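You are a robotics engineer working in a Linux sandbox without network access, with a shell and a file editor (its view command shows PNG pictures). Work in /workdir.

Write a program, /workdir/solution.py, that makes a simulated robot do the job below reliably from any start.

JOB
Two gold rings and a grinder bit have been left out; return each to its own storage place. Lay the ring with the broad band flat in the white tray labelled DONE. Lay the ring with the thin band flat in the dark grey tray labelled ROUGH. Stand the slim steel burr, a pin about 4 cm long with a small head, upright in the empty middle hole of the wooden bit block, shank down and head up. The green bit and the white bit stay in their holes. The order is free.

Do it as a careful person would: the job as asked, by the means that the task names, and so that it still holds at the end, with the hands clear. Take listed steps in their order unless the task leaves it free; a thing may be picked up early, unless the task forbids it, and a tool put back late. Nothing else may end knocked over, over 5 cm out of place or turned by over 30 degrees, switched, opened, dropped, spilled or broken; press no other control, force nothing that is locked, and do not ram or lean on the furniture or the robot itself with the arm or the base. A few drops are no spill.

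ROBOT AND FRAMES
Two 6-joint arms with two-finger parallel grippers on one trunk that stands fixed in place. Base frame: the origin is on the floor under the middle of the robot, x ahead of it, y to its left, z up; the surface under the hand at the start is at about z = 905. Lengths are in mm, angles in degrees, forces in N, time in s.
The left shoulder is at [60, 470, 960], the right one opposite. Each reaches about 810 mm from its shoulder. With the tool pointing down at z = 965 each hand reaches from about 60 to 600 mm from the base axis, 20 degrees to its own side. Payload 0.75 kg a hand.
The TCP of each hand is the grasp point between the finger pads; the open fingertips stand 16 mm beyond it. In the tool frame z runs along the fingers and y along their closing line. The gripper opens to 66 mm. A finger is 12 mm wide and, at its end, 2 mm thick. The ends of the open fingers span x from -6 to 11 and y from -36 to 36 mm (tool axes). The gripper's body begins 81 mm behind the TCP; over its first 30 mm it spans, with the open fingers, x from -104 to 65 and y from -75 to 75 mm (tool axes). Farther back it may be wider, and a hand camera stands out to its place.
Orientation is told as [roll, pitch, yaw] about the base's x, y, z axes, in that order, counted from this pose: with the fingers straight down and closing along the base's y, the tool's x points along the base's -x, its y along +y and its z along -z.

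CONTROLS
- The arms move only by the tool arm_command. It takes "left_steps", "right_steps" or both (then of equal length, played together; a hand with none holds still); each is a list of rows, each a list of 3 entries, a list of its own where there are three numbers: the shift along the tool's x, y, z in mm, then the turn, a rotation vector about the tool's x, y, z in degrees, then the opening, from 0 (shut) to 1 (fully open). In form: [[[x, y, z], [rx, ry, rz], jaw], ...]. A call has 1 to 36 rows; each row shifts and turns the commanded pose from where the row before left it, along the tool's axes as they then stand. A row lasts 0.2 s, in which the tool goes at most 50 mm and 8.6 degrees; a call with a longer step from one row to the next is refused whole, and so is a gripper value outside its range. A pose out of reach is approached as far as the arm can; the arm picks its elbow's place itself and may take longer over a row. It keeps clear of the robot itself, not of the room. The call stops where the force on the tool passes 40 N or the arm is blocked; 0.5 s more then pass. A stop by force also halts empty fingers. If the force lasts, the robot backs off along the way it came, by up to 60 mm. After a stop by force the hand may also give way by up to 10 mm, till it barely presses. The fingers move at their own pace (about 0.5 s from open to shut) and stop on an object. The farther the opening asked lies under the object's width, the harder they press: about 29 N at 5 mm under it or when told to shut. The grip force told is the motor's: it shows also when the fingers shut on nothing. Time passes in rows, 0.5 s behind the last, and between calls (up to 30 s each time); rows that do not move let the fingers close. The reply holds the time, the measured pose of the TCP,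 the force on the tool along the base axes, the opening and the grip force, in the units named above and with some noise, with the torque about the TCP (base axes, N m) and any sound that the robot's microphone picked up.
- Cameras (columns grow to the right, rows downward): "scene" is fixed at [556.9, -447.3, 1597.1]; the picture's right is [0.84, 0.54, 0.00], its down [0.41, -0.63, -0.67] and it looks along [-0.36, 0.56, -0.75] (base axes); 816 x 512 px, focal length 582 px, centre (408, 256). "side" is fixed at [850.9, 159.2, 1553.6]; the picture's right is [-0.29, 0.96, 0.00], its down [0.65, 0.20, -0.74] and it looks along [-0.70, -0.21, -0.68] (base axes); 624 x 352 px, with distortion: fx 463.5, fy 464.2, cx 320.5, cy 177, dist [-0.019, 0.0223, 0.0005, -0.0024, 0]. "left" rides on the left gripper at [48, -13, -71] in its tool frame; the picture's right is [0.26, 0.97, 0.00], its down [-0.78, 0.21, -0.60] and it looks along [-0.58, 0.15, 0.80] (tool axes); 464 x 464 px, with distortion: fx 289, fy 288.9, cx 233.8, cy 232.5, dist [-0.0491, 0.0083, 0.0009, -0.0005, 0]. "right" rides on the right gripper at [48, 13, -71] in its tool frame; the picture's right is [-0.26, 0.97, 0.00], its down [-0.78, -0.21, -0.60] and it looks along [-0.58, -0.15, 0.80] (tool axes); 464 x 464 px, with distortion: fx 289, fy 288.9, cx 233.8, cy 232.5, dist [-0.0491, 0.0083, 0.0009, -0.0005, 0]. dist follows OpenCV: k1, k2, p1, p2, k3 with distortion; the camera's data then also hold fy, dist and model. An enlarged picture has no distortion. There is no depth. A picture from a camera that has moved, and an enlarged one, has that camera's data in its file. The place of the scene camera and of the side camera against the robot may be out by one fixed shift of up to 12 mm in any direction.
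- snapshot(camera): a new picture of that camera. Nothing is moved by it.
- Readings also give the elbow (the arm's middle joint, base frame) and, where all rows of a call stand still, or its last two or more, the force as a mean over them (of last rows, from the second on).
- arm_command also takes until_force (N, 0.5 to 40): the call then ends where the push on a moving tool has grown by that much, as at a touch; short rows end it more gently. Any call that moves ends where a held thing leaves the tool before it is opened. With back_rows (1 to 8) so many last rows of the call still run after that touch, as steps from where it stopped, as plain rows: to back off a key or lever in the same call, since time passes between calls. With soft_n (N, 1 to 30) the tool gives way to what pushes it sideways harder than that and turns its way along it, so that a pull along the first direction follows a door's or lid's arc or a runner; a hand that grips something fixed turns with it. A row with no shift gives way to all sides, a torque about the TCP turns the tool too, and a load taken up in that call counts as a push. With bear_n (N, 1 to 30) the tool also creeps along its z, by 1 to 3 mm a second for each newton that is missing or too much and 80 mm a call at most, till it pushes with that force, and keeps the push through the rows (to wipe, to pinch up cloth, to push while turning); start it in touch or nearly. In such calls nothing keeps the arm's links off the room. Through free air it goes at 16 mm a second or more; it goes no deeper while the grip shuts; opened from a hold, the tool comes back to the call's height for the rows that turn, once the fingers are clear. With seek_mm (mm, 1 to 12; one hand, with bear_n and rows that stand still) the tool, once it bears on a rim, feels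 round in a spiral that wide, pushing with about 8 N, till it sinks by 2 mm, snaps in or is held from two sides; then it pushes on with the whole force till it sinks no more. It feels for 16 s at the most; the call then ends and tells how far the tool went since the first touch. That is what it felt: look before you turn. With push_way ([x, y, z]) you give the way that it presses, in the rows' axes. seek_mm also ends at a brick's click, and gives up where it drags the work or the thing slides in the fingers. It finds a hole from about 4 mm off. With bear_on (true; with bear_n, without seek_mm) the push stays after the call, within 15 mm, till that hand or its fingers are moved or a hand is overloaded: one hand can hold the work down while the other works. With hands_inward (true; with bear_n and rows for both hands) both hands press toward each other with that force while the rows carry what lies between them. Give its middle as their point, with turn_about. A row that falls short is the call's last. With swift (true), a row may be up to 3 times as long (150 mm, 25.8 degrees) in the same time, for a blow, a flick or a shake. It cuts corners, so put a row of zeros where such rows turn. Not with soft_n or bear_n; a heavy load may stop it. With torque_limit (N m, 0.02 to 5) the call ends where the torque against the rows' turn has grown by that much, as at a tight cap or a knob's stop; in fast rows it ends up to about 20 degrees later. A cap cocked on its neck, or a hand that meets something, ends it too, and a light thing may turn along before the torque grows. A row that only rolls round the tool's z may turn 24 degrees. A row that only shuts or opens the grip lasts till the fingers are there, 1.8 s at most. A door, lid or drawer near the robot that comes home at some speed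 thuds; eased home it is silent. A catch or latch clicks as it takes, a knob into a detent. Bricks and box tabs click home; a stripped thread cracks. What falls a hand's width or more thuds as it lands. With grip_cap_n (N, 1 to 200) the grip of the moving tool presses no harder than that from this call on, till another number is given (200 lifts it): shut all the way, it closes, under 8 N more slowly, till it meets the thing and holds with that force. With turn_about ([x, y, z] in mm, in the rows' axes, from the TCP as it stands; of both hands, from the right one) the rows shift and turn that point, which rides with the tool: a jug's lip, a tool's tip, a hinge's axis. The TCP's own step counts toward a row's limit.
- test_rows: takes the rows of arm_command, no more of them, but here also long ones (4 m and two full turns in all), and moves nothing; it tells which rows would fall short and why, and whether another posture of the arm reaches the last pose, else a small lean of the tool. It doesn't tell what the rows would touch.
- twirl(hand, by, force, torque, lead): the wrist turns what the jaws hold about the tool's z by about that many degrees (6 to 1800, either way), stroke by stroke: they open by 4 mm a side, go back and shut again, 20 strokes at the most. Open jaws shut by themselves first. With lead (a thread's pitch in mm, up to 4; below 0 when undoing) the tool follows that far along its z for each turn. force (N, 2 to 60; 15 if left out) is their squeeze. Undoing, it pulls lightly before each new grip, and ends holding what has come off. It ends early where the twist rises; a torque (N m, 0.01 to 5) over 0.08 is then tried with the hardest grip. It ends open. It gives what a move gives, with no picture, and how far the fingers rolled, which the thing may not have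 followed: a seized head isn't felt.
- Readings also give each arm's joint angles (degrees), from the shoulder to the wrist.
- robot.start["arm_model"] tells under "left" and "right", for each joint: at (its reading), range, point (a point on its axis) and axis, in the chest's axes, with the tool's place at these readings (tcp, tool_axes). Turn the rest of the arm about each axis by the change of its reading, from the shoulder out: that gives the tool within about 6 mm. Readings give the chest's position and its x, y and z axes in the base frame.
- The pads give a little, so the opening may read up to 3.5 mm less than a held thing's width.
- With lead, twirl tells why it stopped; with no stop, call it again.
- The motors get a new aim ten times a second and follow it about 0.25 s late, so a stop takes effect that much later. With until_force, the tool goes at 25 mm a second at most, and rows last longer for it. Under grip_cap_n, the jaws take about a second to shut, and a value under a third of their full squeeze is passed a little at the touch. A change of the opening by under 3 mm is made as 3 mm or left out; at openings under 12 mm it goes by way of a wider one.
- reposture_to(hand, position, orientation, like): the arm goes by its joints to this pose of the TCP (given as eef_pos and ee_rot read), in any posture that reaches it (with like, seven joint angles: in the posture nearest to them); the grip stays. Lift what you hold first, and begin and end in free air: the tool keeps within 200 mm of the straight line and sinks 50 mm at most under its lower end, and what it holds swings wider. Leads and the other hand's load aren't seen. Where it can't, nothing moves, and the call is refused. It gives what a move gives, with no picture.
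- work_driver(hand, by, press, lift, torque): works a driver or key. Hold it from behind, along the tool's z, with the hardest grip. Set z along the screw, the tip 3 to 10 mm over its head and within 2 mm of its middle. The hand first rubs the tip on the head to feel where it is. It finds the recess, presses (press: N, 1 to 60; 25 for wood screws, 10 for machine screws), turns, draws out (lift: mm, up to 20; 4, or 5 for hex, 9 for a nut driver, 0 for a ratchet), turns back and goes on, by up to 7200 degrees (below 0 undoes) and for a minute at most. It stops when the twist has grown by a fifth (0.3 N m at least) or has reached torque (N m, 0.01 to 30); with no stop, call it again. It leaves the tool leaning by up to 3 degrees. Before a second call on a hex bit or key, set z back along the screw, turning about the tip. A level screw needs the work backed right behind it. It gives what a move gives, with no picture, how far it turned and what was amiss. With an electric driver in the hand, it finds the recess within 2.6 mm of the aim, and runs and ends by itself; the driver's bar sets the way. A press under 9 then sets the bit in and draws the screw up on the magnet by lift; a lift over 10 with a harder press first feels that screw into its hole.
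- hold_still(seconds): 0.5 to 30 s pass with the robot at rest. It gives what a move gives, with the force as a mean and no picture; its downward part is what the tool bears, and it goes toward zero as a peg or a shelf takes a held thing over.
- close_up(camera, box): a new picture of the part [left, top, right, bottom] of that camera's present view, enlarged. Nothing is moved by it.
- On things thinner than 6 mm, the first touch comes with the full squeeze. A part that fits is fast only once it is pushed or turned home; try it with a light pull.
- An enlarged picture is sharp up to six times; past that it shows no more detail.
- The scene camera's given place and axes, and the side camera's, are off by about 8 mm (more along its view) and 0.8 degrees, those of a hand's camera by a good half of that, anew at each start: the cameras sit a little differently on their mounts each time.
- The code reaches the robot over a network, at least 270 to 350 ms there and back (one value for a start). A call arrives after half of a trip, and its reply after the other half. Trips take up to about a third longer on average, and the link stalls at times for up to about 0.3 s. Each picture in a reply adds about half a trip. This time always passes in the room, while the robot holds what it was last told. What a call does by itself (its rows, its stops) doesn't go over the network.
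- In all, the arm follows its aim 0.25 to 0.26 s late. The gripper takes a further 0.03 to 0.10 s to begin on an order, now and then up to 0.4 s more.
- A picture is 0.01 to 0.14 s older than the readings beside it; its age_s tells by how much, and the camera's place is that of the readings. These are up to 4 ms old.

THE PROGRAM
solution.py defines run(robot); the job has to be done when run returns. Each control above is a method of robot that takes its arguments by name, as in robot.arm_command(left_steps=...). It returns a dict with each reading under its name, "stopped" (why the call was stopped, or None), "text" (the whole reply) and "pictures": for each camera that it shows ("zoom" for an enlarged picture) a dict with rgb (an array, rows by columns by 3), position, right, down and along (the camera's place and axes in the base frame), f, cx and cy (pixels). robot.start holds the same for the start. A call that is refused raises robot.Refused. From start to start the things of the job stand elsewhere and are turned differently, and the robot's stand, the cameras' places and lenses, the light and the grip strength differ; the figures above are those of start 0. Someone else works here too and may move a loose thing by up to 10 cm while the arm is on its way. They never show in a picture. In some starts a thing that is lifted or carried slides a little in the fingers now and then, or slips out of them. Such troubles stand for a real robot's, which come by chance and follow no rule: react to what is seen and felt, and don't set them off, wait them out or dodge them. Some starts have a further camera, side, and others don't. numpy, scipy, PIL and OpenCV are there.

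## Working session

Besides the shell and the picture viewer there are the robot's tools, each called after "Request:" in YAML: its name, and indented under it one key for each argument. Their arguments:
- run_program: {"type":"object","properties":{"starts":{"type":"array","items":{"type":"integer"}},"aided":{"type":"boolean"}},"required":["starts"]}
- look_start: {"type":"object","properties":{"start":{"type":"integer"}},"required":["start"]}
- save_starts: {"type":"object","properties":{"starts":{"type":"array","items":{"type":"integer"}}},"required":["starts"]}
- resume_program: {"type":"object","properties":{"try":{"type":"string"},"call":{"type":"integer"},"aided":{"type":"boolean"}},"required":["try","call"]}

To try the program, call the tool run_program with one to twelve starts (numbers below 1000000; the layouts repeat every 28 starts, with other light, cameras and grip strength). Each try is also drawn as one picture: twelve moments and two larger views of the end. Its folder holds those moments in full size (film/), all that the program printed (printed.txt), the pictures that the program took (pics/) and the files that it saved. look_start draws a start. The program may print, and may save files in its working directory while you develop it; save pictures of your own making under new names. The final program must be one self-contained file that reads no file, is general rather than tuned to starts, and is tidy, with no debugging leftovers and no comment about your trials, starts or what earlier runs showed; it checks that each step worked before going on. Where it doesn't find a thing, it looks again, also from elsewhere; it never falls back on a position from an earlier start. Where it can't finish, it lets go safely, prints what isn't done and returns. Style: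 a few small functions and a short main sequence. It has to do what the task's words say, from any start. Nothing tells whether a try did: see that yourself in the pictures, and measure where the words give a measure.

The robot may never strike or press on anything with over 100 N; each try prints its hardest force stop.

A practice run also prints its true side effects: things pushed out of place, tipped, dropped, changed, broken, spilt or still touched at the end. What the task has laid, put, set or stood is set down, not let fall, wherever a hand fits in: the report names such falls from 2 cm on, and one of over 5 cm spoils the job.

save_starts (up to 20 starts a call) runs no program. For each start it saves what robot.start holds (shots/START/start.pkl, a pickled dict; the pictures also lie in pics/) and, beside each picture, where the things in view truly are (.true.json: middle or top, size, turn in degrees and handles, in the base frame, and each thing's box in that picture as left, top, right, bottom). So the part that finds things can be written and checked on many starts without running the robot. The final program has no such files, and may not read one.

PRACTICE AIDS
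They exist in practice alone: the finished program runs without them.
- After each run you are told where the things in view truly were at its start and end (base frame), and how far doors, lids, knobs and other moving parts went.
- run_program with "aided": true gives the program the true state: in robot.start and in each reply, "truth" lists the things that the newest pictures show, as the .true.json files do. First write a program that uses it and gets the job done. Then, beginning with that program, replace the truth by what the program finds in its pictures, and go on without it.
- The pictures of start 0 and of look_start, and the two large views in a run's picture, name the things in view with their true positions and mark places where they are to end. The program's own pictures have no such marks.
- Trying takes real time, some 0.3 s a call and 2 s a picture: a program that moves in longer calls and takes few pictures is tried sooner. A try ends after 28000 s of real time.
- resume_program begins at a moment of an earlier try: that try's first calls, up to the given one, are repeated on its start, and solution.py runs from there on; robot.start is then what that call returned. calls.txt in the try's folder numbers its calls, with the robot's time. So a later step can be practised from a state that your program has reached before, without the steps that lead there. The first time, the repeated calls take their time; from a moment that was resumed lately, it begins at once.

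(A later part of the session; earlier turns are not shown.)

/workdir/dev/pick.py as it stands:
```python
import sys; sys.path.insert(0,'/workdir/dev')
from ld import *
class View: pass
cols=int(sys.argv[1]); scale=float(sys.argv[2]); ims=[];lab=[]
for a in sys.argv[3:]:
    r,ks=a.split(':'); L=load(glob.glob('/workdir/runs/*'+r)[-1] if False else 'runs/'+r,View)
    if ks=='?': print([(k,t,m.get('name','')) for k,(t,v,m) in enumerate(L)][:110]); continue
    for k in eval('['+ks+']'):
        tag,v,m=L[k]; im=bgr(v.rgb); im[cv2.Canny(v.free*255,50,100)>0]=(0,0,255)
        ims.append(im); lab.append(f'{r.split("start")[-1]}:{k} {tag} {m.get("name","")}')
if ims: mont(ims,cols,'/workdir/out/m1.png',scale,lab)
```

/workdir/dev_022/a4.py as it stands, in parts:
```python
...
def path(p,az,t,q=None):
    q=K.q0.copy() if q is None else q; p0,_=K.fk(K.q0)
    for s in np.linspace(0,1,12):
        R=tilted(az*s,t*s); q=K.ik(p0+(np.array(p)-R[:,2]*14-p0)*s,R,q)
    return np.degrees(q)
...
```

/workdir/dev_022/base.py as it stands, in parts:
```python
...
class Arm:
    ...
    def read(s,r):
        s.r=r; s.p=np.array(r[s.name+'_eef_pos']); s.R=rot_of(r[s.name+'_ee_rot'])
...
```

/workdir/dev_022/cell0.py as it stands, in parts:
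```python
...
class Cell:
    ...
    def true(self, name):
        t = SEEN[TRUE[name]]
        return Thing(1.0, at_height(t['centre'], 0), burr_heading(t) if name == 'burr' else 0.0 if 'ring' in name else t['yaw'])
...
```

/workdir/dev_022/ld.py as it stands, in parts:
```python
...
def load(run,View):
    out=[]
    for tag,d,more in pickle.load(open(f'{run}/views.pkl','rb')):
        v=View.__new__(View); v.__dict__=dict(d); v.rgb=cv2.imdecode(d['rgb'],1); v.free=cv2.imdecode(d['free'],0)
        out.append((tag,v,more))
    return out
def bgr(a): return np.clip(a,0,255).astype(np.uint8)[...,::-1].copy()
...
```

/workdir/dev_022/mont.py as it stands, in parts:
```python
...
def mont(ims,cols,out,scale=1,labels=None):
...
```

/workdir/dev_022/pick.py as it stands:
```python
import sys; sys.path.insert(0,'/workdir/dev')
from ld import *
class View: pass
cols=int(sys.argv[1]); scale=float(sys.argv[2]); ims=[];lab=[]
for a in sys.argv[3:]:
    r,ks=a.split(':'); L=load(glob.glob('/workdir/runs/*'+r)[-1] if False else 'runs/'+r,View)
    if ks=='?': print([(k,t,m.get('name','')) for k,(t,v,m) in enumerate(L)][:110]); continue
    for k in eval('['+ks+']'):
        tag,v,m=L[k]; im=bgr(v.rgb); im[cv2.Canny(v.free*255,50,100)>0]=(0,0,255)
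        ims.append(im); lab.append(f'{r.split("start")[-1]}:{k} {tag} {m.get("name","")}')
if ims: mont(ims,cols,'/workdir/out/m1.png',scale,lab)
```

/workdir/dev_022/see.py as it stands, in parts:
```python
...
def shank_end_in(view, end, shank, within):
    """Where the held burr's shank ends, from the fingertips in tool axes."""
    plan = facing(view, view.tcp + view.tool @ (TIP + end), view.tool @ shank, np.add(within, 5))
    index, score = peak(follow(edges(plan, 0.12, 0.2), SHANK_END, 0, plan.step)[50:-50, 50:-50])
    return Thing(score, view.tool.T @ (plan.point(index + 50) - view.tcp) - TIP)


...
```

```bash
cd /workdir; for s in 70013 45 42; do echo "=== $s"; grep -E "AIM|TRACE|peck|TROUBLE|STOP|MOVED|triang|heading| end |NOTE|opening|reposition|find|hole|real|Trace|Error" runs/023_start$s/log.txt | cut -c1-200; done
```

```text
=== 70013
 find grey tray left 0.68 [389.74   1.56] h94 t-0.76 d[-1. -0.]
 find white tray left 0.71 [393.15 267.03] h153 t-0.12 d[-1.  0.]
 find block right 0.43 [ 383.79 -306.56] h145 t0.01 d[-11. -19.]
 find burr right 0.66 [ 345.83 -104.25] h3 t0.53 d[ 7. -4.]
 find block right 0.44 [ 384.15 -305.49] h141 t0.01 d[-11. -17.]
 find burr right 0.67 [ 345.9  -103.78] h5 t0.45 d[ 7. -4.]
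 find grey tray right 0.59 [397.58  -4.31] h93 t-0.59 d[ 7. -6.]
  reposition [ 345.9  -103.78  905.      4.89    0.  ] [ 320. -140.  905.  -20.    0.]
  opening 1.7
 find block right 0.46 [ 385.39 -304.9 ] h141 t0.00 d[-10. -17.]
 find burr right 0.64 [ 317.38 -147.41] h-21 t0.19 d[ 4. -5.]
  opening 2.0
  end [12.47 -0.42 12.04] 0.95
  heading 55.77850717306137 ahead 26.888393075355737 block 140.77850717306137
  hole [ 373.87 -295.24  920.55] 0.84
  hole [ 371.53 -292.49  920.55] 0.76
  end [12.71 -0.49 12.23] 1.0
  triang [ 373.91 -292.48  919.14] touch [ 365.02 -290.53  906.36]
  hole [ 381.64 -274.41  906.36] 0.86
   MOVED wooden bit block [395.0, -288.0, 915.0] [402.0, -282.0, 915.0]
  AIM 3 [ 0.43 -0.92  6.38] [-0.2  -0.36  0.  ]
  TRACE [ 0.9 -0.5  6.7] [ 1.3 -0.6  6.6] [ 2.  -0.8  6.5] [ 2.5 -1.   6.4]
  peck 0.3 [ 2.17 -1.08  5.96] ([396.0, -286.0, 944.0], 4)
  hole [ 377.33 -274.73  909.34] 0.12
TROUBLE the block's empty hole is not in sight ([395.0, -287.0, 951.0], 3)
 find block right 0.43 [ 389.74 -300.42] h140 t0.05 d[-13. -19.]
 find burr right 0.72 [ 314.56 -142.22] h-16 t0.30 d[ 9. -5.]
  opening 2.0
  end [12.51 -0.35 12.12] 0.94
  heading 50.333324879407876 ahead 27.202397312303667 block 140.33332487940788
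  hole [ 380.43 -289.24  923.89] 0.85
  hole [ 377.36 -286.61  923.89] 0.76
  end [12.69 -0.27 12.3 ] 0.91
  triang [ 382.62 -284.33  919.99] touch [ 373.36 -284.08  909.35]
  hole [ 396.2  -266.29  909.35] 0.83
   MOVED wooden bit block [403.0, -281.0, 915.0] [414.0, -273.0, 915.0]
  AIM 7 [-1.27 -0.18  4.37] [-1.72  0.1   0.  ]
  TRACE [-0.3 -0.1  4.7] [-0.1 -0.2  4.5] [0.7 0.1 4.2] [ 1. -0.  4.]
  peck 0.3 [ 0.84 -0.13  3.78] ([408.0, -279.0, 944.0], 8)
  hole [ 397.21 -273.53  911.24] 0.16
TROUBLE the block's empty hole is not in sight ([407.0, -281.0, 948.0], 8)
real time 868 cpu 58
=== 45
 find grey tray left 0.62 [400.8   63.42] h84 t-0.82 d[-17.   6.]
 find white tray left 0.67 [342.06 273.35] h175 t-0.02 d[ 1. -2.]
 find block right 0.65 [ 412.43 -189.42] h330 t0.01 d[0. 6.]
 find burr right 0.71 [342.05 -88.24] h4 t0.53 d[ 3. 12.]
 find block right 0.64 [ 412.5  -189.64] h330 t0.03 d[0. 5.]
 find burr right 0.65 [342.11 -88.89] h3 t0.57 d[ 3. 11.]
  opening 2.0
  end [10.21 -0.25 10.43] 0.88
  heading 59.942296504974415 ahead 38.47723577403081 block 329.94229650497437
  hole [ 404.57 -185.34  916.04] 0.75
  hole [ 405.62 -183.73  916.04] 0.64
  end [10.28 -0.02 10.52] 0.94
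  triang [ 402.32 -188.52  919.04] touch [ 396.61 -187.62  920.27]
  hole [ 399.62 -190.69  920.27] 0.51
TROUBLE the block's empty hole is not in sight ([407.0, -192.0, 958.0], 9)
 find block right 0.64 [ 412.7  -189.09] h330 t0.02 d[1. 6.]
 find burr right 0.69 [336.9  -85.65] h5 t0.48 d[ 3. 12.]
  opening 2.0
  end [10.4  -0.01 10.36] 0.85
  heading 59.88348364830014 ahead 38.515903078520836 block 329.88348364830017
  hole [ 405.05 -185.25  916.18] 0.79
  hole [ 405.39 -183.06  916.18] 0.64
  end [10.56 -0.15 10.49] 0.89
  triang [ 401.76 -189.19  920.02] touch [ 396.38 -188.21  920.25]
  hole [ 400.02 -190.63  920.25] 0.65
  AIM 7 [-0.38  0.12  5.98] [-0.78  0.35  0.  ]
  TRACE [-1.3  0.7  2.8] [-1.7  0.7  1.2] [-1.3  0.4 -0. ] [-1.1 -0.5 -0.5] [-0.6 -0.8 -0.4] [ 0.2 -0.9 -0.6]
  peck 0.3 [-0.42 -0.8  -0.83] ([411.0, -197.0, 944.0], 3)
  hole [ 400.79 -190.2   919.83] 0.61
  AIM 7 [-1.3   0.21  4.06] [-1.6   0.38  0.  ]
  TRACE [-0.5 -0.5  3.1] [-1.  -0.4 -0.2] [-0.7 -0.5 -0. ] [-0.1 -0.7 -0. ]
  peck 0.3 [-0.8  -0.17 -0.2 ] ([411.0, -196.0, 944.0], 3)
  hole [ 401.22 -189.62  919.74] 0.62
  AIM 7 [-0.95  0.22  4.51] [-1.27  0.4   0.  ]
  TRACE [-1.8  0.1  2.8] [-1.3  0.4  0.3] [-0.8 -0.1 -0.2] [ 0.2 -0.2 -0.2] [ 0.5 -0.4 -0.4]
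  peck 0.3 [ 0.02 -0.5  -0.24] ([412.0, -195.0, 944.0], 3)
  hole [ 401.79 -188.78  919.62] 0.64
  end [10.52 -0.19 10.45] 1.02
  AIM 7 [-0.61  0.07  5.08] [-0.96  0.27  0.  ]
  TRACE [-1.8 -0.4  1.9] [-1.4 -0.   0.8] [-1.2 -0.1  0.3] [-0.3 -0.3  0.1] [ 0.2 -0.5 -0.1]
  peck 0.3 [-0.22 -0.72 -0.06] ([413.0, -195.0, 944.0], 3)
  hole [ 402.72 -187.45  919.59] 0.58
  end [10.57 -0.19 10.49] 0.96
  AIM 7 [-0.74  0.18  4.74] [-1.07  0.37  0.  ]
  TRACE [-1.  -0.4  1.6] [-0.7 -0.5  0.7] [-0.7 -0.5  0.3] [-0.6 -0.7  0. ]
  peck 0.3 [-0.71 -0.33  0.18] ([413.0, -194.0, 944.0], 3)
  hole [ 403.39 -186.98  919.68] 0.54
TROUBLE the block's empty hole is not in sight ([414.0, -194.0, 952.0], 4)
 find block right 0.65 [ 416.02 -186.4 ] h330 t0.01 d[1. 6.]
 find burr right 0.62 [332.51 -86.1 ] h7 t0.65 d[ 5. 12.]
  opening 1.4
  end [12.59 -0.03 15.21] 0.91
  heading 60.1435695886612 ahead 38.521326993498185 block 330.1435695886612
  hole [ 407.24 -182.56  916.08] 0.77
  hole [ 408.29 -180.61  916.08] 0.63
  end [12.93 -0.18 15.49] 0.95
   STOP call 300 stopped in row 6 (right hand): the held thing left the tool; the commanded pose is now the measured one [261.5, 381.4, 1092.7] [391.0, -200.5, 947.5]
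TROUBLE the right arm stopped: stopped in row 6 (right hand): the held thing left the tool; the commanded pose is now the measured one ([380.0, -132.0, 907.0], 87)
real time 982 cpu 60
=== 42
 find grey tray right 0.48 [440.08  -5.1 ] h90 t-0.74 d[ 0. -5.]
 find white tray left 0.49 [346.87 249.76] h67 t-0.03 d[-1. -3.]
 find block right 0.62 [ 360.41 -236.81] h349 t0.04 d[-2.  4.]
 find burr right 0.67 [337.49 -95.14] h1 t0.46 d[-2.  5.]
 find block right 0.62 [ 360.61 -236.57] h349 t0.04 d[-1.  4.]
 find burr right 0.68 [337.19 -95.32] h1 t0.44 d[-2.  5.]
  opening 1.9
  end [10.51  0.02 10.3 ] 0.89
  heading 79.00556278228763 ahead 37.82083870511692 block 349.0055627822876
   STOP call 58 stopped in row 23 (right hand): the held thing left the tool; the commanded pose is now the measured one [262.7, 381.5, 1092.0] [358.5, -252.1, 997.0]
TROUBLE the right arm stopped: stopped in row 23 (right hand): the held thing left the tool; the commanded pose is now the measured one ([440.0, -83.0, 907.0], 87)
 find block right 0.63 [ 360.21 -236.82] h349 t0.05 d[-2.  4.]
 find burr right NONE ([440.0, -83.0, 907.0], 87)
 find burr left NONE ([440.0, -83.0, 907.0], 87)
 find burr right NONE ([440.0, -83.0, 907.0], 87)
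 find burr left NONE ([440.0, -83.0, 907.0], 87)
 find burr left NONE ([440.0, -83.0, 907.0], 87)
 find burr left NONE ([440.0, -83.0, 907.0], 87)
 find burr right NONE ([440.0, -83.0, 907.0], 87)
 find burr left NONE ([440.0, -83.0, 907.0], 87)
 find burr left NONE ([440.0, -83.0, 907.0], 87)
TROUBLE the burr is nowhere to be seen ([440.0, -83.0, 907.0], 87)
 find block right 0.61 [ 360.47 -236.71] h349 t0.05 d[-2.  4.]
 find burr left NONE ([440.0, -83.0, 907.0], 87)
 find burr right NONE ([440.0, -83.0, 907.0], 87)
 find burr left NONE ([440.0, -83.0, 907.0], 87)
 find burr left NONE ([440.0, -83.0, 907.0], 87)
 find burr left NONE ([440.0, -83.0, 907.0], 87)
 find burr left NONE ([440.0, -83.0, 907.0], 87)
 find burr left NONE ([440.0, -83.0, 907.0], 87)
 find burr left NONE ([440.0, -83.0, 907.0], 87)
 find burr right NONE ([440.0, -83.0, 907.0], 87)
 find burr right NONE ([440.0, -83.0, 907.0], 87)
 find burr right NONE ([440.0, -83.0, 907.0], 87)
 find burr left NONE ([440.0, -83.0, 907.0], 87)
TROUBLE the burr is nowhere to be seen ([440.0, -83.0, 907.0], 87)
real time 815 cpu 148
```

```bash
cd /workdir; ls runs/023_start42 runs/023_start42/film; cat runs/023_start42/printed.txt | head -30; sed -n 50,62p runs/023_start42/calls.txt | cut -c1-300; python3 dev/pick.py 4 1 023_start70013:? 023_start45:? 023_start42:? | cut -c1-2500; grep -n touch runs/023_start70013/log.txt | cut -c1-250
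```

```text
runs/023_start42:
calls.txt
film
film.png
log.txt
pics
printed.txt
solution.py
views.pkl

runs/023_start42/film:
00_0s.png
01_18s.png
02_50s.png
03_97s.png
04_117s.png
05_141s.png
06_181s.png
07_232s.png
08_275s.png
09_347s.png
10_451s.png
11_509s.png
50 134.4 s arm_command
51 136.5 s arm_command
52 138.6 s arm_command
53 138.9 s close_up
54 141.1 s arm_command
55 142.9 s arm_command
56 143.3 s close_up
57 146.1 s arm_command
58 151.8 s arm_command
59 155.5 s arm_command
60 155.9 s close_up
61 158.6 s arm_command
62 158.9 s close_up
[(0, 'survey', ''), (1, 'survey', ''), (2, 'survey', ''), (3, 'survey', ''), (4, 'survey', ''), (5, 'survey', ''), (6, 'survey', ''), (7, 'survey', ''), (8, 'survey', ''), (9, 'survey', ''), (10, 'close', 'grey tray'), (11, 'close', 'white tray'), (12, 'close', 'block'), (13, 'close', 'burr'), (14, 'close', 'block'), (15, 'close', 'burr'), (16, 'close', 'grey tray'), (17, 'sight', 'burr'), (18, 'sight', 'burr'), (19, 'sight', 'burr'), (20, 'close', 'block'), (21, 'close', 'burr'), (22, 'sight', 'burr'), (23, 'sight', 'burr'), (24, 'sight', 'burr'), (25, 'lifted', ''), (26, 'wide', ''), (27, 'hole', ''), (28, 'hole', ''), (29, 'pin', ''), (30, 'gauge', ''), (31, 'hole', ''), (32, 'aimed', ''), (33, 'contact', ''), (34, 'hole', ''), (35, 'close', 'block'), (36, 'close', 'burr'), (37, 'sight', 'burr'), (38, 'sight', 'burr'), (39, 'sight', 'burr'), (40, 'lifted', ''), (41, 'wide', ''), (42, 'hole', ''), (43, 'hole', ''), (44, 'pin', ''), (45, 'gauge', ''), (46, 'hole', ''), (47, 'aimed', ''), (48, 'contact', ''), (49, 'hole', '')]
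[(0, 'survey', ''), (1, 'survey', ''), (2, 'survey', ''), (3, 'survey', ''), (4, 'survey', ''), (5, 'survey', ''), (6, 'survey', ''), (7, 'survey', ''), (8, 'survey', ''), (9, 'survey', ''), (10, 'close', 'grey tray'), (11, 'close', 'white tray'), (12, 'close', 'block'), (13, 'close', 'burr'), (14, 'close', 'block'), (15, 'close', 'burr'), (16, 'sight', 'burr'), (17, 'sight', 'burr'), (18, 'sight', 'burr'), (19, 'sight', 'burr'), (20, 'lifted', ''), (21, 'wide', ''), (22, 'hole', ''), (23, 'hole', ''), (24, 'pin', ''), (25, 'gauge', ''), (26, 'hole', ''), (27, 'close', 'block'), (28, 'close', 'burr'), (29, 'sight', 'burr'), (30, 'sight', 'burr'), (31, 'sight', 'burr'), (32, 'lifted', ''), (33, 'wide', ''), (34, 'hole', ''), (35, 'hole', ''), (36, 'pin', ''), (37, 'gauge', ''), (38, 'hole', ''), (39, 'aimed', ''), (40, 'contact', ''), (41, 'hole', ''), (42, 'aimed', ''), (43, 'contact', ''), (44, 'hole', ''), (45, 'aimed', ''), (46, 'contact', ''), (47, 'hole', ''), (48, 'aimed', ''), (49, 'contact', ''), (50, 'hole', ''), (51, 'aimed', ''), (52, 'contact', ''), (53, 'hole', ''), (54, 'close', 'block'), (55, 'close', 'burr'), (56, 'sight', 'burr'), (57, 'sight', 'burr'), (58, 'sight', 'burr'), (59, 'lifted', ''), (60, 'wide', ''), (61, 'hole', ''), (62, 'hole', ''), (63, 'pin', '')]
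[(0, 'survey', ''), (1, 'survey', ''), (2, 'survey', ''), (3, 'survey', ''), (4, 'survey', ''), (5, 'survey', ''), (6, 'survey', ''), (7, 'survey', ''), (8, 'survey', ''), (9, 'survey', ''), (10, 'close', 'grey tray'), (11, 'close', 'white tray'), (12, 'close', 'block'), (13, 'close', 'burr'), (14, 'close', 'block'), (15, 'close', 'burr'), (16, 'sight', 'burr'), (17, 'sight', 'burr'), (18, 'sight', 'burr'), (19, 'lifted', ''), (20, 'close', 'block'), (21, 'close', 'burr'), (22, 'survey', ''), (23, 'survey', ''), (24, 'survey', ''), (25, 'survey', ''), (26, 'survey', ''), (27, 'survey', ''), (28, 'survey', ''), (29, 'survey', ''), (30, 'survey', ''), (31, 'survey', ''), (32, 'close', 'burr'), (33, 'close', 'burr'), (34, 'close', 'burr'), (35, 'close', 'burr'), (36, 'survey', ''), (37, 'survey', ''), (38, 'survey', ''), (39, 'survey', ''), (40, 'survey', ''), (41, 'survey', ''), (42, 'survey', ''), (43, 'survey', ''), (44, 'survey', ''), (45, 'survey', ''), (46, 'close', 'burr'), (47, 'close', 'burr'), (48, 'close', 'burr'), (49, 'close', 'burr'), (50, 'close', 'block'), (51, 'close', 'burr'), (52, 'close', 'burr'), (53, 'close', 'burr'), (54, 'close', 'burr'), (55, 'survey', ''), (56, 'survey', ''), (57, 'survey', ''), (58, 'survey', ''), (59, 'survey', ''), (60, 'survey', ''), (61, 'survey', ''), (62, 'survey', ''), (63, 'survey', ''), (64, 'survey', ''), (65, 'close', 'burr'), (66, 'close', 'burr'), (67, 'close', 'burr'), (68, 'close', 'burr'), (69, 'survey', ''), (70, 'survey', ''), (71, 'survey', ''), (72, 'survey', ''), (73, 'survey', ''), (74, 'survey', ''), (75, 'survey', ''), (76, 'survey', ''), (77, 'survey', ''), (78, 'survey', ''), (79, 'close', 'burr'), (80, 'close', 'burr'), (81, 'close', 'burr'), (82, 'close', 'burr')]
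23:   touch [11.61 10.11  6.93  5.53  3.75  1.65 -1.83 -2.13 -2.13]
26:   touch [ 1.55 -0.35 -0.35 -0.24]
30:   touch [15.58 13.59 10.89  8.9   6.5   3.62  1.12  0.53  0.53  0.53]
36:   touch [ 12.91   9.8    6.54   6.12   3.49  -0.42  -3.57  -5.23  -7.98 -10.55 -10.55 -10.53]
39:   touch [ 0.88 -0.6  -0.59 -0.79]
49:   touch [  4.26   3.64   1.6   -1.04  -2.89  -4.61  -6.23  -7.47  -9.6  -12.75]
50:  triang [ 373.91 -292.48  919.14] touch [ 365.02 -290.53  906.36]
54:   touch [6.7  6.6  6.51 6.41]
59:   touch [ 12.84  12.54   9.99   6.05   1.92   1.22  -0.15  -3.59  -6.42  -8.47 -10.68 -10.93 -11.06]
65:   touch [  9.14   8.66   4.96   3.13   0.18  -1.7   -3.95  -7.1   -9.28 -10.45 -10.43 -10.52]
68:   touch [ 0.4  -0.68 -0.58 -0.64]
78:   touch [  5.03   2.59   0.44  -1.11  -1.7   -4.68  -6.12  -8.13 -10.61]
79:  triang [ 382.62 -284.33  919.99] touch [ 373.36 -284.08  909.35]
83:   touch [4.66 4.53 4.24 4.02]
88:   touch [ 11.08   9.88   7.13   5.27   2.12   0.34  -2.51  -4.56  -7.21  -9.66  -9.66 -10.81 -11.04 -11.08]
```

```bash
cd /workdir; python3 dev/pick.py 4 0.85 023_start70013:25,26,27,28,29,30,31,32,33,34,45,46 && cp out/m1.png out/p70013.png; python3 dev/pick.py 4 0.85 023_start42:18,19,21,27,28,29,30,31 023_start45:22,23,26,63 && cp out/m1.png out/p42.png
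```

```text
(no output)
```

View /workdir/out/p70013.png

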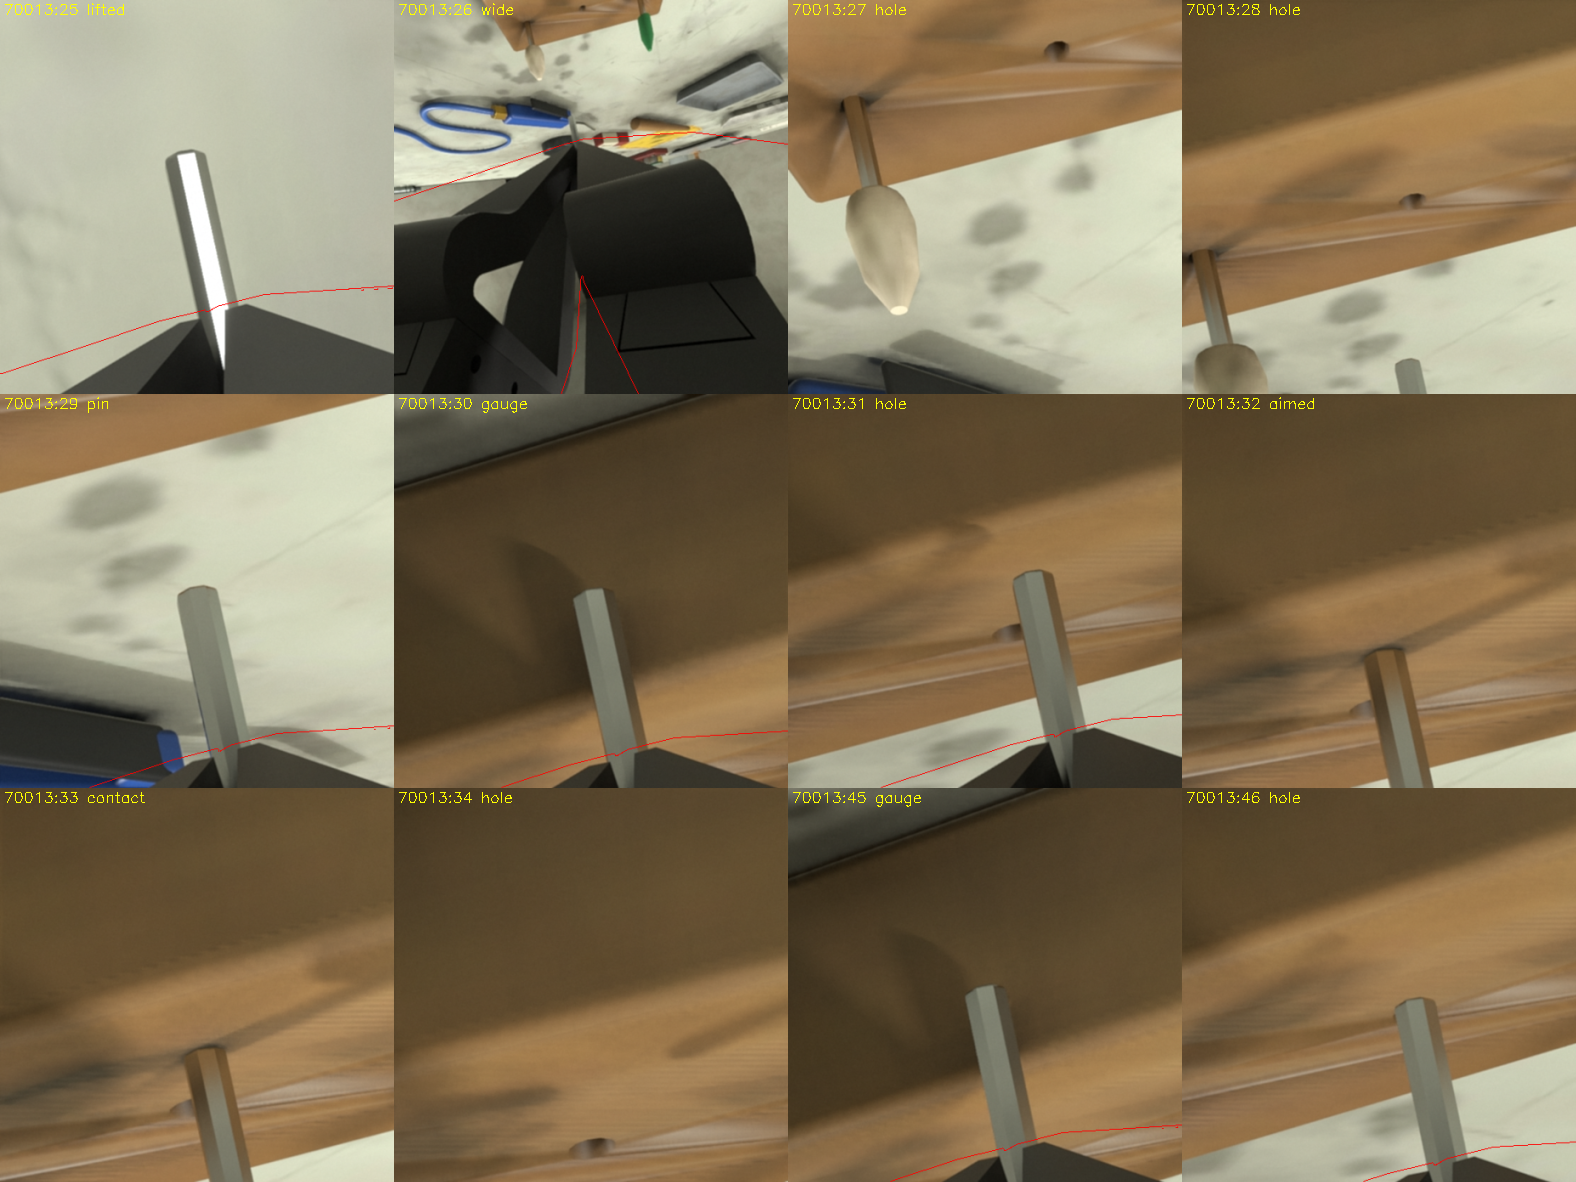

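View /workdir/out/p42.png

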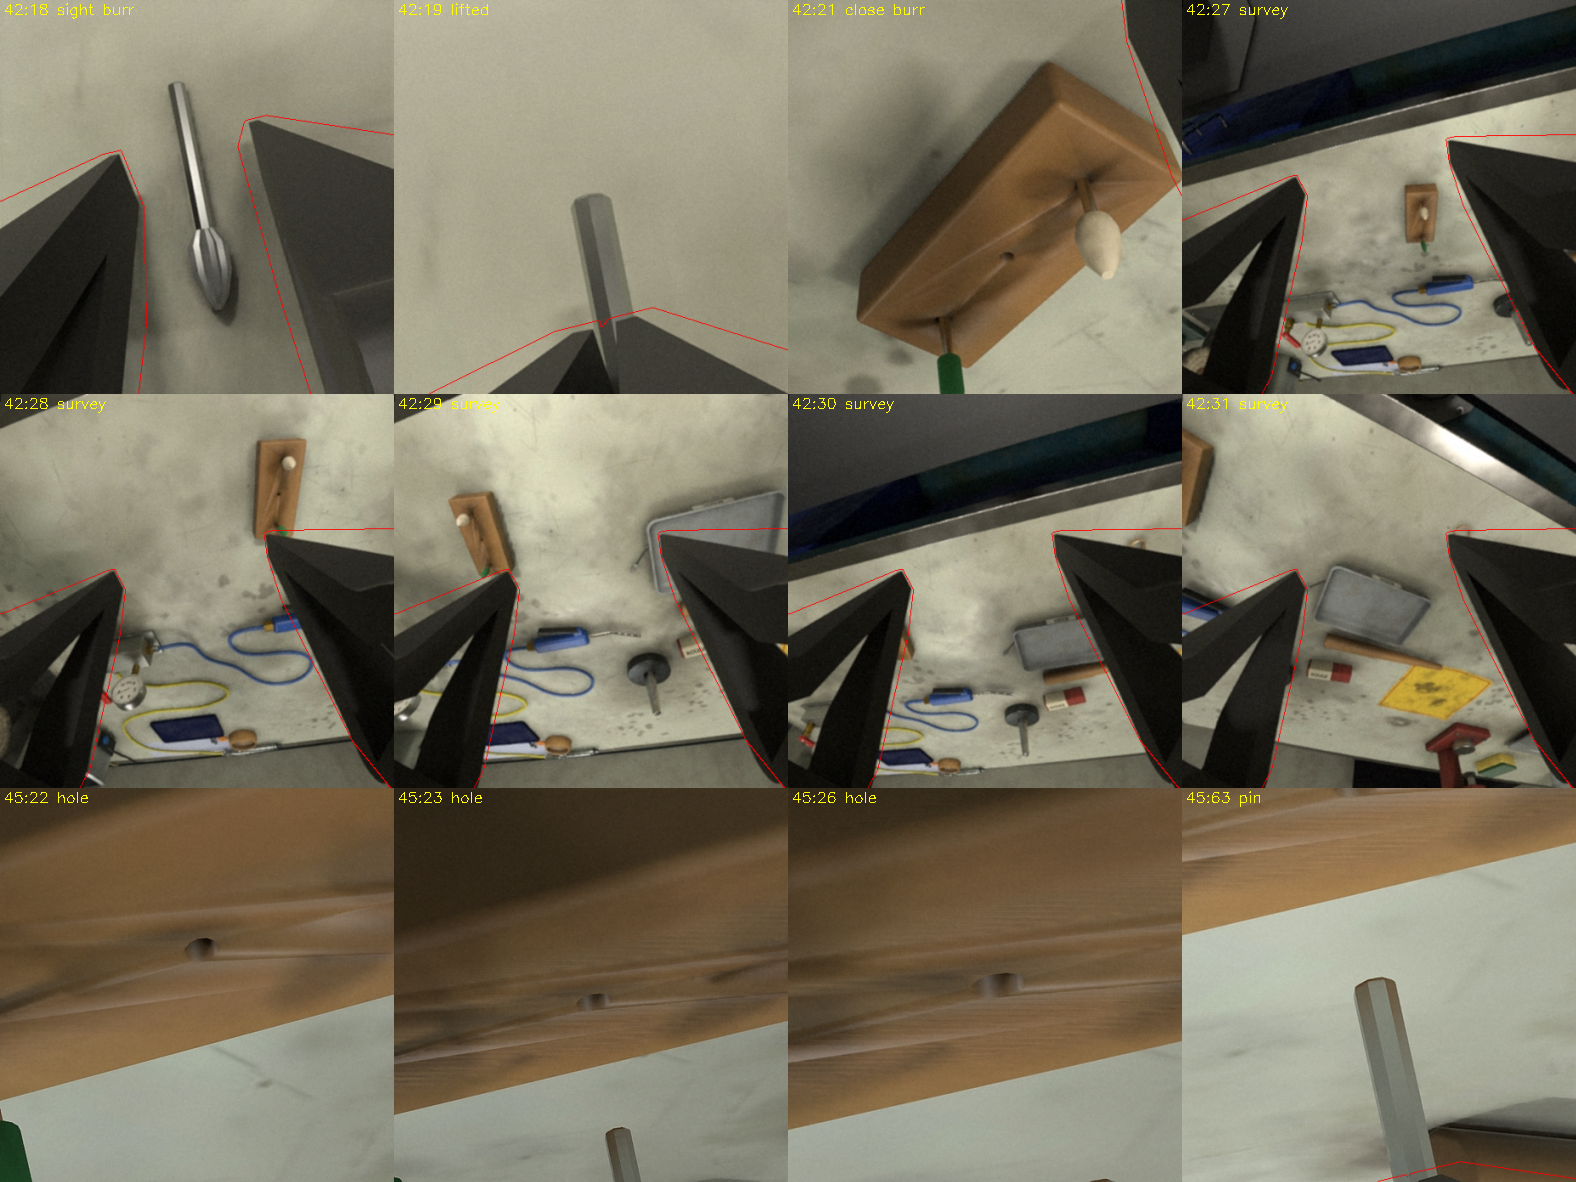

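```bash
cd /workdir; python3 - <<'E'
import glob,re,numpy as np
for r in sorted(glob.glob('runs/01[6-9]*')+glob.glob('runs/02*')):
    try: L=open(r+'/log.txt').read().split('\n')
    except: continue
    out=[]
    for l in L:
        if 'triang' in l:
            v=[np.array(x.split(),float) for x in re.findall(r'\[(.*?)\]',l)]
            out.append('%.1f'%(v[1][2]-v[0][2]))
    ev=[l.strip()[:110] for l in L if 'left the tool' in l and 'STOP' in l or 'not lying' in l]
    print(r[5:],out,ev)
E
for s in 41 555555; do grep -nE "peck|  in |touch|opening| end " runs/022_start$s/log.txt | sed -n '/end/,$p' | head -40 | cut -c1-170; echo; done
```

```text
016_start1 [] []
016_start20 ['-2.6'] []
016_start8 [] []
016_start9 [] []
017_start11 ['-0.8'] []
017_start15 ['1.3'] []
017_start2 ['0.9', '0.3'] []
017_start21 ['2.9', '-0.5'] []
017_start24 ['-0.2'] []
017_start26 ['2.3'] []
017_start3 ['-0.5'] []
017_start7 ['0.4', '0.5'] []
017_start8 ['-2.5'] []
017_start9 [] []
018_start38 [] []
018_start41 [] []
018_start42 [] []
019_start38 [] []
019_start41 [] []
020_start38 ['-1.7'] []
020_start41 [] ['TROUBLE the burr is not lying where it was ([308.0, -147.0, 907.0], 87)', 'TROUBLE the burr is not lying where it was ([308.0, -147.0, 907.0], 87)', 'TROUBLE the burr is not lying where it was ([308.0, -147.0, 907.0], 87)', 'TROUBLE the burr is not lying where it was ([308.0, -147.0, 907.0], 87)', 'TROUBLE the burr is not lying where it was ([308.0, -147.0, 907.0], 87)', 'TROUBLE the burr is not lying where it was ([308.0, -147.0, 907.0], 87)', 'TROUBLE the burr is not lying where it was ([308.0, -147.0, 907.0], 87)', 'TROUBLE the burr is not lying where it was ([308.0, -147.0, 907.0], 87)', 'TROUBLE the burr is not lying where it was ([308.0, -147.0, 907.0], 87)', 'TROUBLE the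 burr is not lying where it was ([308.0, -147.0, 907.0], 87)']
021_start41 ['-1.1', '-1.3'] ['TROUBLE the burr is not lying where it was ([339.0, -100.0, 908.0], 87)', 'TROUBLE the burr is not lying where it was ([328.0, -140.0, 907.0], 87)', 'TROUBLE the burr is not lying where it was ([328.0, -136.0, 907.0], 87)']
021_start42 ['1.5'] []
021_start44 ['0.3'] []
021_start45 ['0.5', '-1.0', '-11.0', '-11.2', '0.6', '0.8', '1.8', '0.3', '1.6'] []
021_start46 ['2.4'] ['TROUBLE the burr is not lying where it was ([342.0, -86.0, 907.0], 87)', 'TROUBLE the burr is not lying where it was ([342.0, -86.0, 907.0], 87)']
021_start47 ['-1.1'] []
021_start50 ['-0.1'] []
021_start51 [] []
021_start53 ['5.8'] []
021_start55 ['1.1'] []
022_start123456 ['-1.9'] []
022_start314159 ['-0.8'] []
022_start41 ['-10.5', '-3.9'] []
022_start45 ['0.9'] []
022_start5004 ['-1.9'] []
022_start51 ['-3.9'] []
022_start555555 ['-1.0', '-1.0', '-2.2'] []
022_start70013 ['-4.7'] []
022_start808080 ['-2.7'] []
022_start999001 ['1.0'] []
023_start123456 ['-2.6'] []
023_start41 ['-3.5', '-6.2'] []
023_start42 [] ['STOP call 58 stopped in row 23 (right hand): the held thing left the tool; the commanded pose is now the measu']
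023_start45 ['1.2', '0.2'] ['STOP call 300 stopped in row 6 (right hand): the held thing left the tool; the commanded pose is now the measu']
023_start555555 ['-10.1', '-3.2'] []
023_start70013 ['-12.8', '-10.6'] []
64:  end [12.44 -0.7  12.51] 0.94
69:  end [12.65 -0.73 12.69] 0.95
70:   touch [  5.23   3.29   1.57   1.3   -3.62  -5.04  -7.6   -7.58 -10.45]
71:  triang [ 373.83 -292.25  918.9 ] touch [ 365.32 -290.64  908.42]
73:   touch [ 4.24  4.12  3.42  3.33  3.33  2.55  2.25  0.22 -2.93 -4.75 -6.1 ]
74:  peck 0.3 [ 2.4  -0.1  -6.14] ([399.0, -283.0, 942.0], 25)
75:  in [ 1.36  1.98 -6.14] ([399.0, -283.0, 942.0], 25)
90:   touch [10.52  8.43  5.45  4.26 -0.41 -0.51 -0.51]
93:   touch [ 1.74  1.13 -0.16 -0.26 -0.16]
96:  opening 1.8
97:   touch [17.87 16.17 14.07 11.98  8.49  4.6   3.4  -0.38 -0.39 -0.38]
107:   touch [15.1  11.3  11.32 11.32 11.31 11.35]
110:   touch [ 1.05 -0.03 -0.13 -0.01]
113:  opening 1.8
114:  end [10.19  0.14  9.74] 0.93
119:  end [10.23  0.21  9.79] 0.72
120:   touch [ 4.31  1.83  1.54 -1.83 -3.59 -3.54 -4.06 -4.14 -3.94]
121:  triang [ 376.65 -289.01  919.17] touch [ 372.18 -285.79  915.22]
123:   touch [3.12 0.77 0.15 0.28 0.09]
124:  peck 0.3 [ 2.2  -0.84  0.08] ([399.0, -291.0, 944.0], 3)
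126:  end [10.21  0.1   9.75] 1.02
127:   touch [ 3.04  0.99 -1.97 -1.86 -5.04]
128:  peck 0.9 [ 0.97  0.12 -5.06] ([400.0, -289.0, 938.0], 3)
129:  in [ 0.51  0.83 -5.06] ([400.0, -289.0, 938.0], 3)

54:  end [ 9.33 -0.07  9.5 ] 0.83
59:  end [9.31 0.09 9.51] 0.93
60:   touch [ 3.95  1.39  0.41 -0.97 -1.11 -1.01]
61:  triang [ 312.18 -254.54  924.97] touch [ 305.92 -256.78  924.  ]
63:   touch [ 3.1   1.82 -0.02 -0.12 -0.29]
64:  peck 0.3 [ 0.73 -0.77 -0.26] ([314.0, -251.0, 944.0], 2)
66:  end [9.53 0.09 9.72] 1.14
67:   touch [ 3.51  0.95  0.47 -0.28 -0.42 -0.71]
68:  peck 0.9 [ 2.84 -1.62 -0.67] ([313.0, -249.0, 944.0], 5)
70:  end [ 9.52 -0.25  9.65] 0.94
71:   touch [ 3.13  1.73 -0.03 -0.15 -0.38]
72:  peck -0.3 [ 1.2  -1.22 -0.35] ([313.0, -249.0, 944.0], 8)
74:  end [ 9.48 -0.32  9.6 ] 1.12
75:   touch [ 2.08  0.9  -0.16 -0.55 -0.77]
76:  peck 0.3 [ 1.83  0.01 -0.75] ([312.0, -248.0, 944.0], 13)
78:  end [ 9.34 -0.59  9.41] 0.97
79:   touch [ 2.6  -0.06  0.22 -0.29 -0.78 -3.17 -6.33]
80:  peck 1.4 [ 6.06 -2.32 -6.29] ([311.0, -241.0, 940.0], 38)
81:  in [-1.4   6.33 -6.29] ([311.0, -241.0, 940.0], 38)
92:   touch [12.8  10.6   9.11  6.01  3.82  1.12  0.12  0.12  0.02]
95:   touch [ 3.18  0.99 -0.12 -0.12 -0.12]
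98:  opening 1.5
99:   touch [15.2  11.91 10.62  7.03  6.53  2.34 -0.05 -0.15 -0.15]
105:   touch [12.57  9.62  6.48  3.33  2.47 -1.29 -1.28 -1.32]
108:   touch [0.08 0.  ]
111:  opening 1.8
112:  end [ 9.83 -0.22  9.87] 0.89
117:  end [ 9.87 -0.25  9.9 ] 0.98
118:   touch [ 6.45  3.97  2.23 -0.37 -0.91 -0.97 -1.07]
119:  triang [ 313.81 -252.66  924.26] touch [ 307.31 -253.37  923.23]
121:   touch [6.04 3.48 1.6  0.23 0.09 0.03]
122:  peck 0.3 [ 1.98 -0.53  0.06] ([315.0, -248.0, 944.0], 2)
124:  end [ 9.85 -0.29  9.88] 1.08
125:   touch [ 3.95  1.89  0.11 -0.09  0.09]
126:  peck 0.9 [ 1.75 -0.4   0.11] ([315.0, -248.0, 944.0], 1)
128:  end [ 9.9  -0.33  9.91] 1.06
129:   touch [ 3.87  5.65  1.03 -0.13 -0.21  0.15]
130:  peck -0.3 [ 0.8  -1.04  0.17] ([316.0, -248.0, 944.0], 2)
132:  end [ 9.85 -0.24  9.88] 1.12
133:   touch [ 2.68  1.1  -0.16 -0.24 -0.32]
```

```bash
cd /workdir; python3 - <<'E'
import glob,pickle,numpy as np
for r in sorted(glob.glob('runs/01[6-9]*')+glob.glob('runs/02*')):
    try: K=pickle.load(open(r+'/views.pkl','rb'))
    except: continue
    prev={}; out=[]; lastsight=None
    for k,(tag,d,m) in enumerate(K):
        for n,t in m['truth'].items():
            if n in prev and np.linalg.norm(np.subtract(prev[n],t['centre']))>15:
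                own={'broad cast ring':'ring','rough ring':'ring','steel burr bit':'burr'}.get(n)
                if not(own and lastsight and own in lastsight): out.append((k,tag,n,prev[n],t['centre']))
            prev[n]=t['centre']
        if tag=='sight': lastsight=m.get('name')
    if out: print(r,out[:3])
E
grep -l "STOP" runs/01[6-9]*/log.txt runs/02*/log.txt | while read f; do echo $f; grep STOP $f | cut -c1-140 | head -3; done
```

```text
runs/023_start42/log.txt
   STOP call 58 stopped in row 23 (right hand): the held thing left the tool; the commanded pose is now the measured one [262.7, 381.5, 1092
runs/023_start45/log.txt
   STOP call 300 stopped in row 6 (right hand): the held thing left the tool; the commanded pose is now the measured one [261.5, 381.4, 1092
```

```bash
cd /workdir; python3 - <<'E'
import glob,pickle,json,numpy as np
n_ok=0
for r in sorted(glob.glob('runs/0*')):
    n=int(r.split('start')[-1]); T={}
    for p in glob.glob(f'shots/{n}/pics/*.true.json'):
        T.update({t['name']:t for t in json.load(open(p))['things'] if 'centre' in t})
    try: K=pickle.load(open(r+'/views.pkl','rb')); S=[m for t,d,m in K if t=='survey'][:10][-1]['truth']
    except Exception as e: continue
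    if not T: continue
    n_ok+=1
    d=[(k,T[k]['centre'],S[k]['centre']) for k in T if k in S and np.linalg.norm(np.subtract(T[k]['centre'],S[k]['centre']))>5]
    if d: print(r,d)
print(n_ok)
E
```

```text
19
```

```bash
cd /workdir; cat > dev/h1.py <<'E'
import sys; sys.path.insert(0,'/workdir/dev')
from ld import *
G={'say':lambda *a:None}
exec(open('dev/core.py').read()+open('dev/see.py').read(),G); globals().update({k:v for k,v in G.items() if not k.startswith('__')})
ims=[];lab=[]
for r in sorted(glob.glob('runs/023*')):
    for k,(t,v,m) in enumerate(load(r,View)):
        if t=='contact':
            d=m['hole'][2]-m['pin'][2]
            a=shank_end_in(v,m['end']-max(d,3.5)*m['shank'],m['shank'],(2.0,0.8)); b=shank_end_in(v,m['end'],m['shank'],(1.5,1.5))
            print(r[9:],k,'depth %.1f'%d,'short %.2f'%a.score,(a.place-m['end'])@m['shank']+d,'full %.2f'%b.score, (b.place-m['end']).round(1), m['truth']['steel burr bit']['centre'][2])
            if len(ims)<18 and (d>2 or k%2): ims.append(bgr(v.rgb)); lab.append('%s:%d d%.1f'%(r[14:],k,d))
mont(ims,6,'out/m1.png',0.55,lab)
E
python3 dev/h1.py
```

```text
start123456 33 depth -0.5 short 0.55 -2.163733746563577 full 1.04 [-0.1  0.  -0.1] 944.0
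start123456 36 depth -2.7 short 0.66 -4.184913085430374 full 1.15 [0.  0.1 0. ] 946.0
start123456 39 depth 1.1 short 0.62 -0.3681183686826479 full 1.02 [0. 0. 0.] 944.0
start123456 42 depth 6.2 short 0.76 0.9655743822729468 full 0.04 [1.  1.3 1.1] 938.0
start123456 45 depth 6.1 short 0.70 0.7642392309508557 full 0.12 [ 1.2 -1.5  0.9] 938.0
start123456 48 depth 5.0 short 0.92 1.1614032015378188 full 0.24 [-1.2  0.6 -0.9] 940.0
start123456 51 depth 3.5 short 0.89 0.9311160471399154 full 0.48 [-0.9  0.2 -0.8] 941.0
start41 32 depth 0.3 short 0.47 -1.1571909165641319 full 0.91 [ 0.1 -0.1  0.1] 944.0
start41 35 depth 0.1 short 0.59 -1.5142330377145596 full 0.85 [-0.   0.1  0. ] 944.0
start41 38 depth -0.2 short 0.50 -1.6612224108717684 full 0.85 [-0.2 -0.1 -0.2] 944.0
start41 53 depth 0.1 short 0.56 -1.3932492397324525 full 0.85 [ 0.1 -0.   0.1] 944.0
start41 56 depth 5.3 short 0.82 -0.13765103047867733 full 0.19 [-0.4 -1.5 -0.7] 938.0
start41 59 depth -0.1 short 0.51 -1.8543028914152757 full 0.80 [-0.2  0.1 -0.2] 944.0
start41 62 depth -0.0 short 0.62 -1.6498111266061044 full 0.78 [-0.4 -0.3 -0.4] 944.0
start41 65 depth -0.1 short 0.59 -2.0653386891757535 full 0.82 [-0.1  0.1 -0.1] 944.0
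start41 68 depth 0.5 short 0.40 -0.9987579499770873 full 0.82 [ 0.  -0.2 -0. ] 944.0
start41 71 depth 5.8 short 0.61 -0.24079557760657444 full 0.23 [-0.7 -0.7 -0.8] 938.0
start45 40 depth 0.8 short 0.62 -0.671497325735805 full 0.97 [-0.  -0.1 -0. ] 944.0
start45 43 depth 0.2 short 0.63 -1.303574059701195 full 0.97 [ 0.  -0.1  0. ] 944.0
start45 46 depth 0.2 short 0.68 -1.459571698255208 full 0.97 [-0.  -0.1 -0. ] 944.0
start45 49 depth 0.1 short 0.64 -1.4442262803100392 full 0.94 [ 0. -0.  0.] 944.0
start45 52 depth -0.2 short 0.62 -1.6816784072752102 full 0.96 [ 0. -0.  0.] 944.0
start555555 46 depth -0.9 short 0.51 -2.4769697908379666 full 0.93 [-0.1 -0.  -0.1] 944.0
start555555 49 depth -0.3 short 0.62 -1.8807609584779754 full 0.91 [-0.2 -0.1 -0.2] 944.0
start555555 52 depth 4.0 short 0.70 0.05078519467877385 full 0.28 [ 1.1 -1.5  0.7] 940.0
start555555 55 depth -0.4 short 0.45 -2.0978405495848413 full 0.96 [-0.2  0.2 -0.1] 944.0
start555555 58 depth 5.0 short 0.71 0.04883038813311469 full 0.44 [ 1.1 -1.5  0.7] 939.0
start555555 61 depth 5.7 short 0.71 0.3621738756241415 full 0.54 [ 1.2 -1.4  0.9] 938.0
start555555 64 depth 0.2 short 0.51 -1.3877286291340272 full 0.95 [-0.3 -0.  -0.3] 944.0
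start70013 33 depth -6.0 short 0.51 -7.4584955753312565 full 0.90 [0.2 0.  0.2] 944.0
start70013 48 depth -3.8 short 0.38 -5.280054528622742 full 0.87 [ 0.1 -0.4 -0. ] 944.0
```

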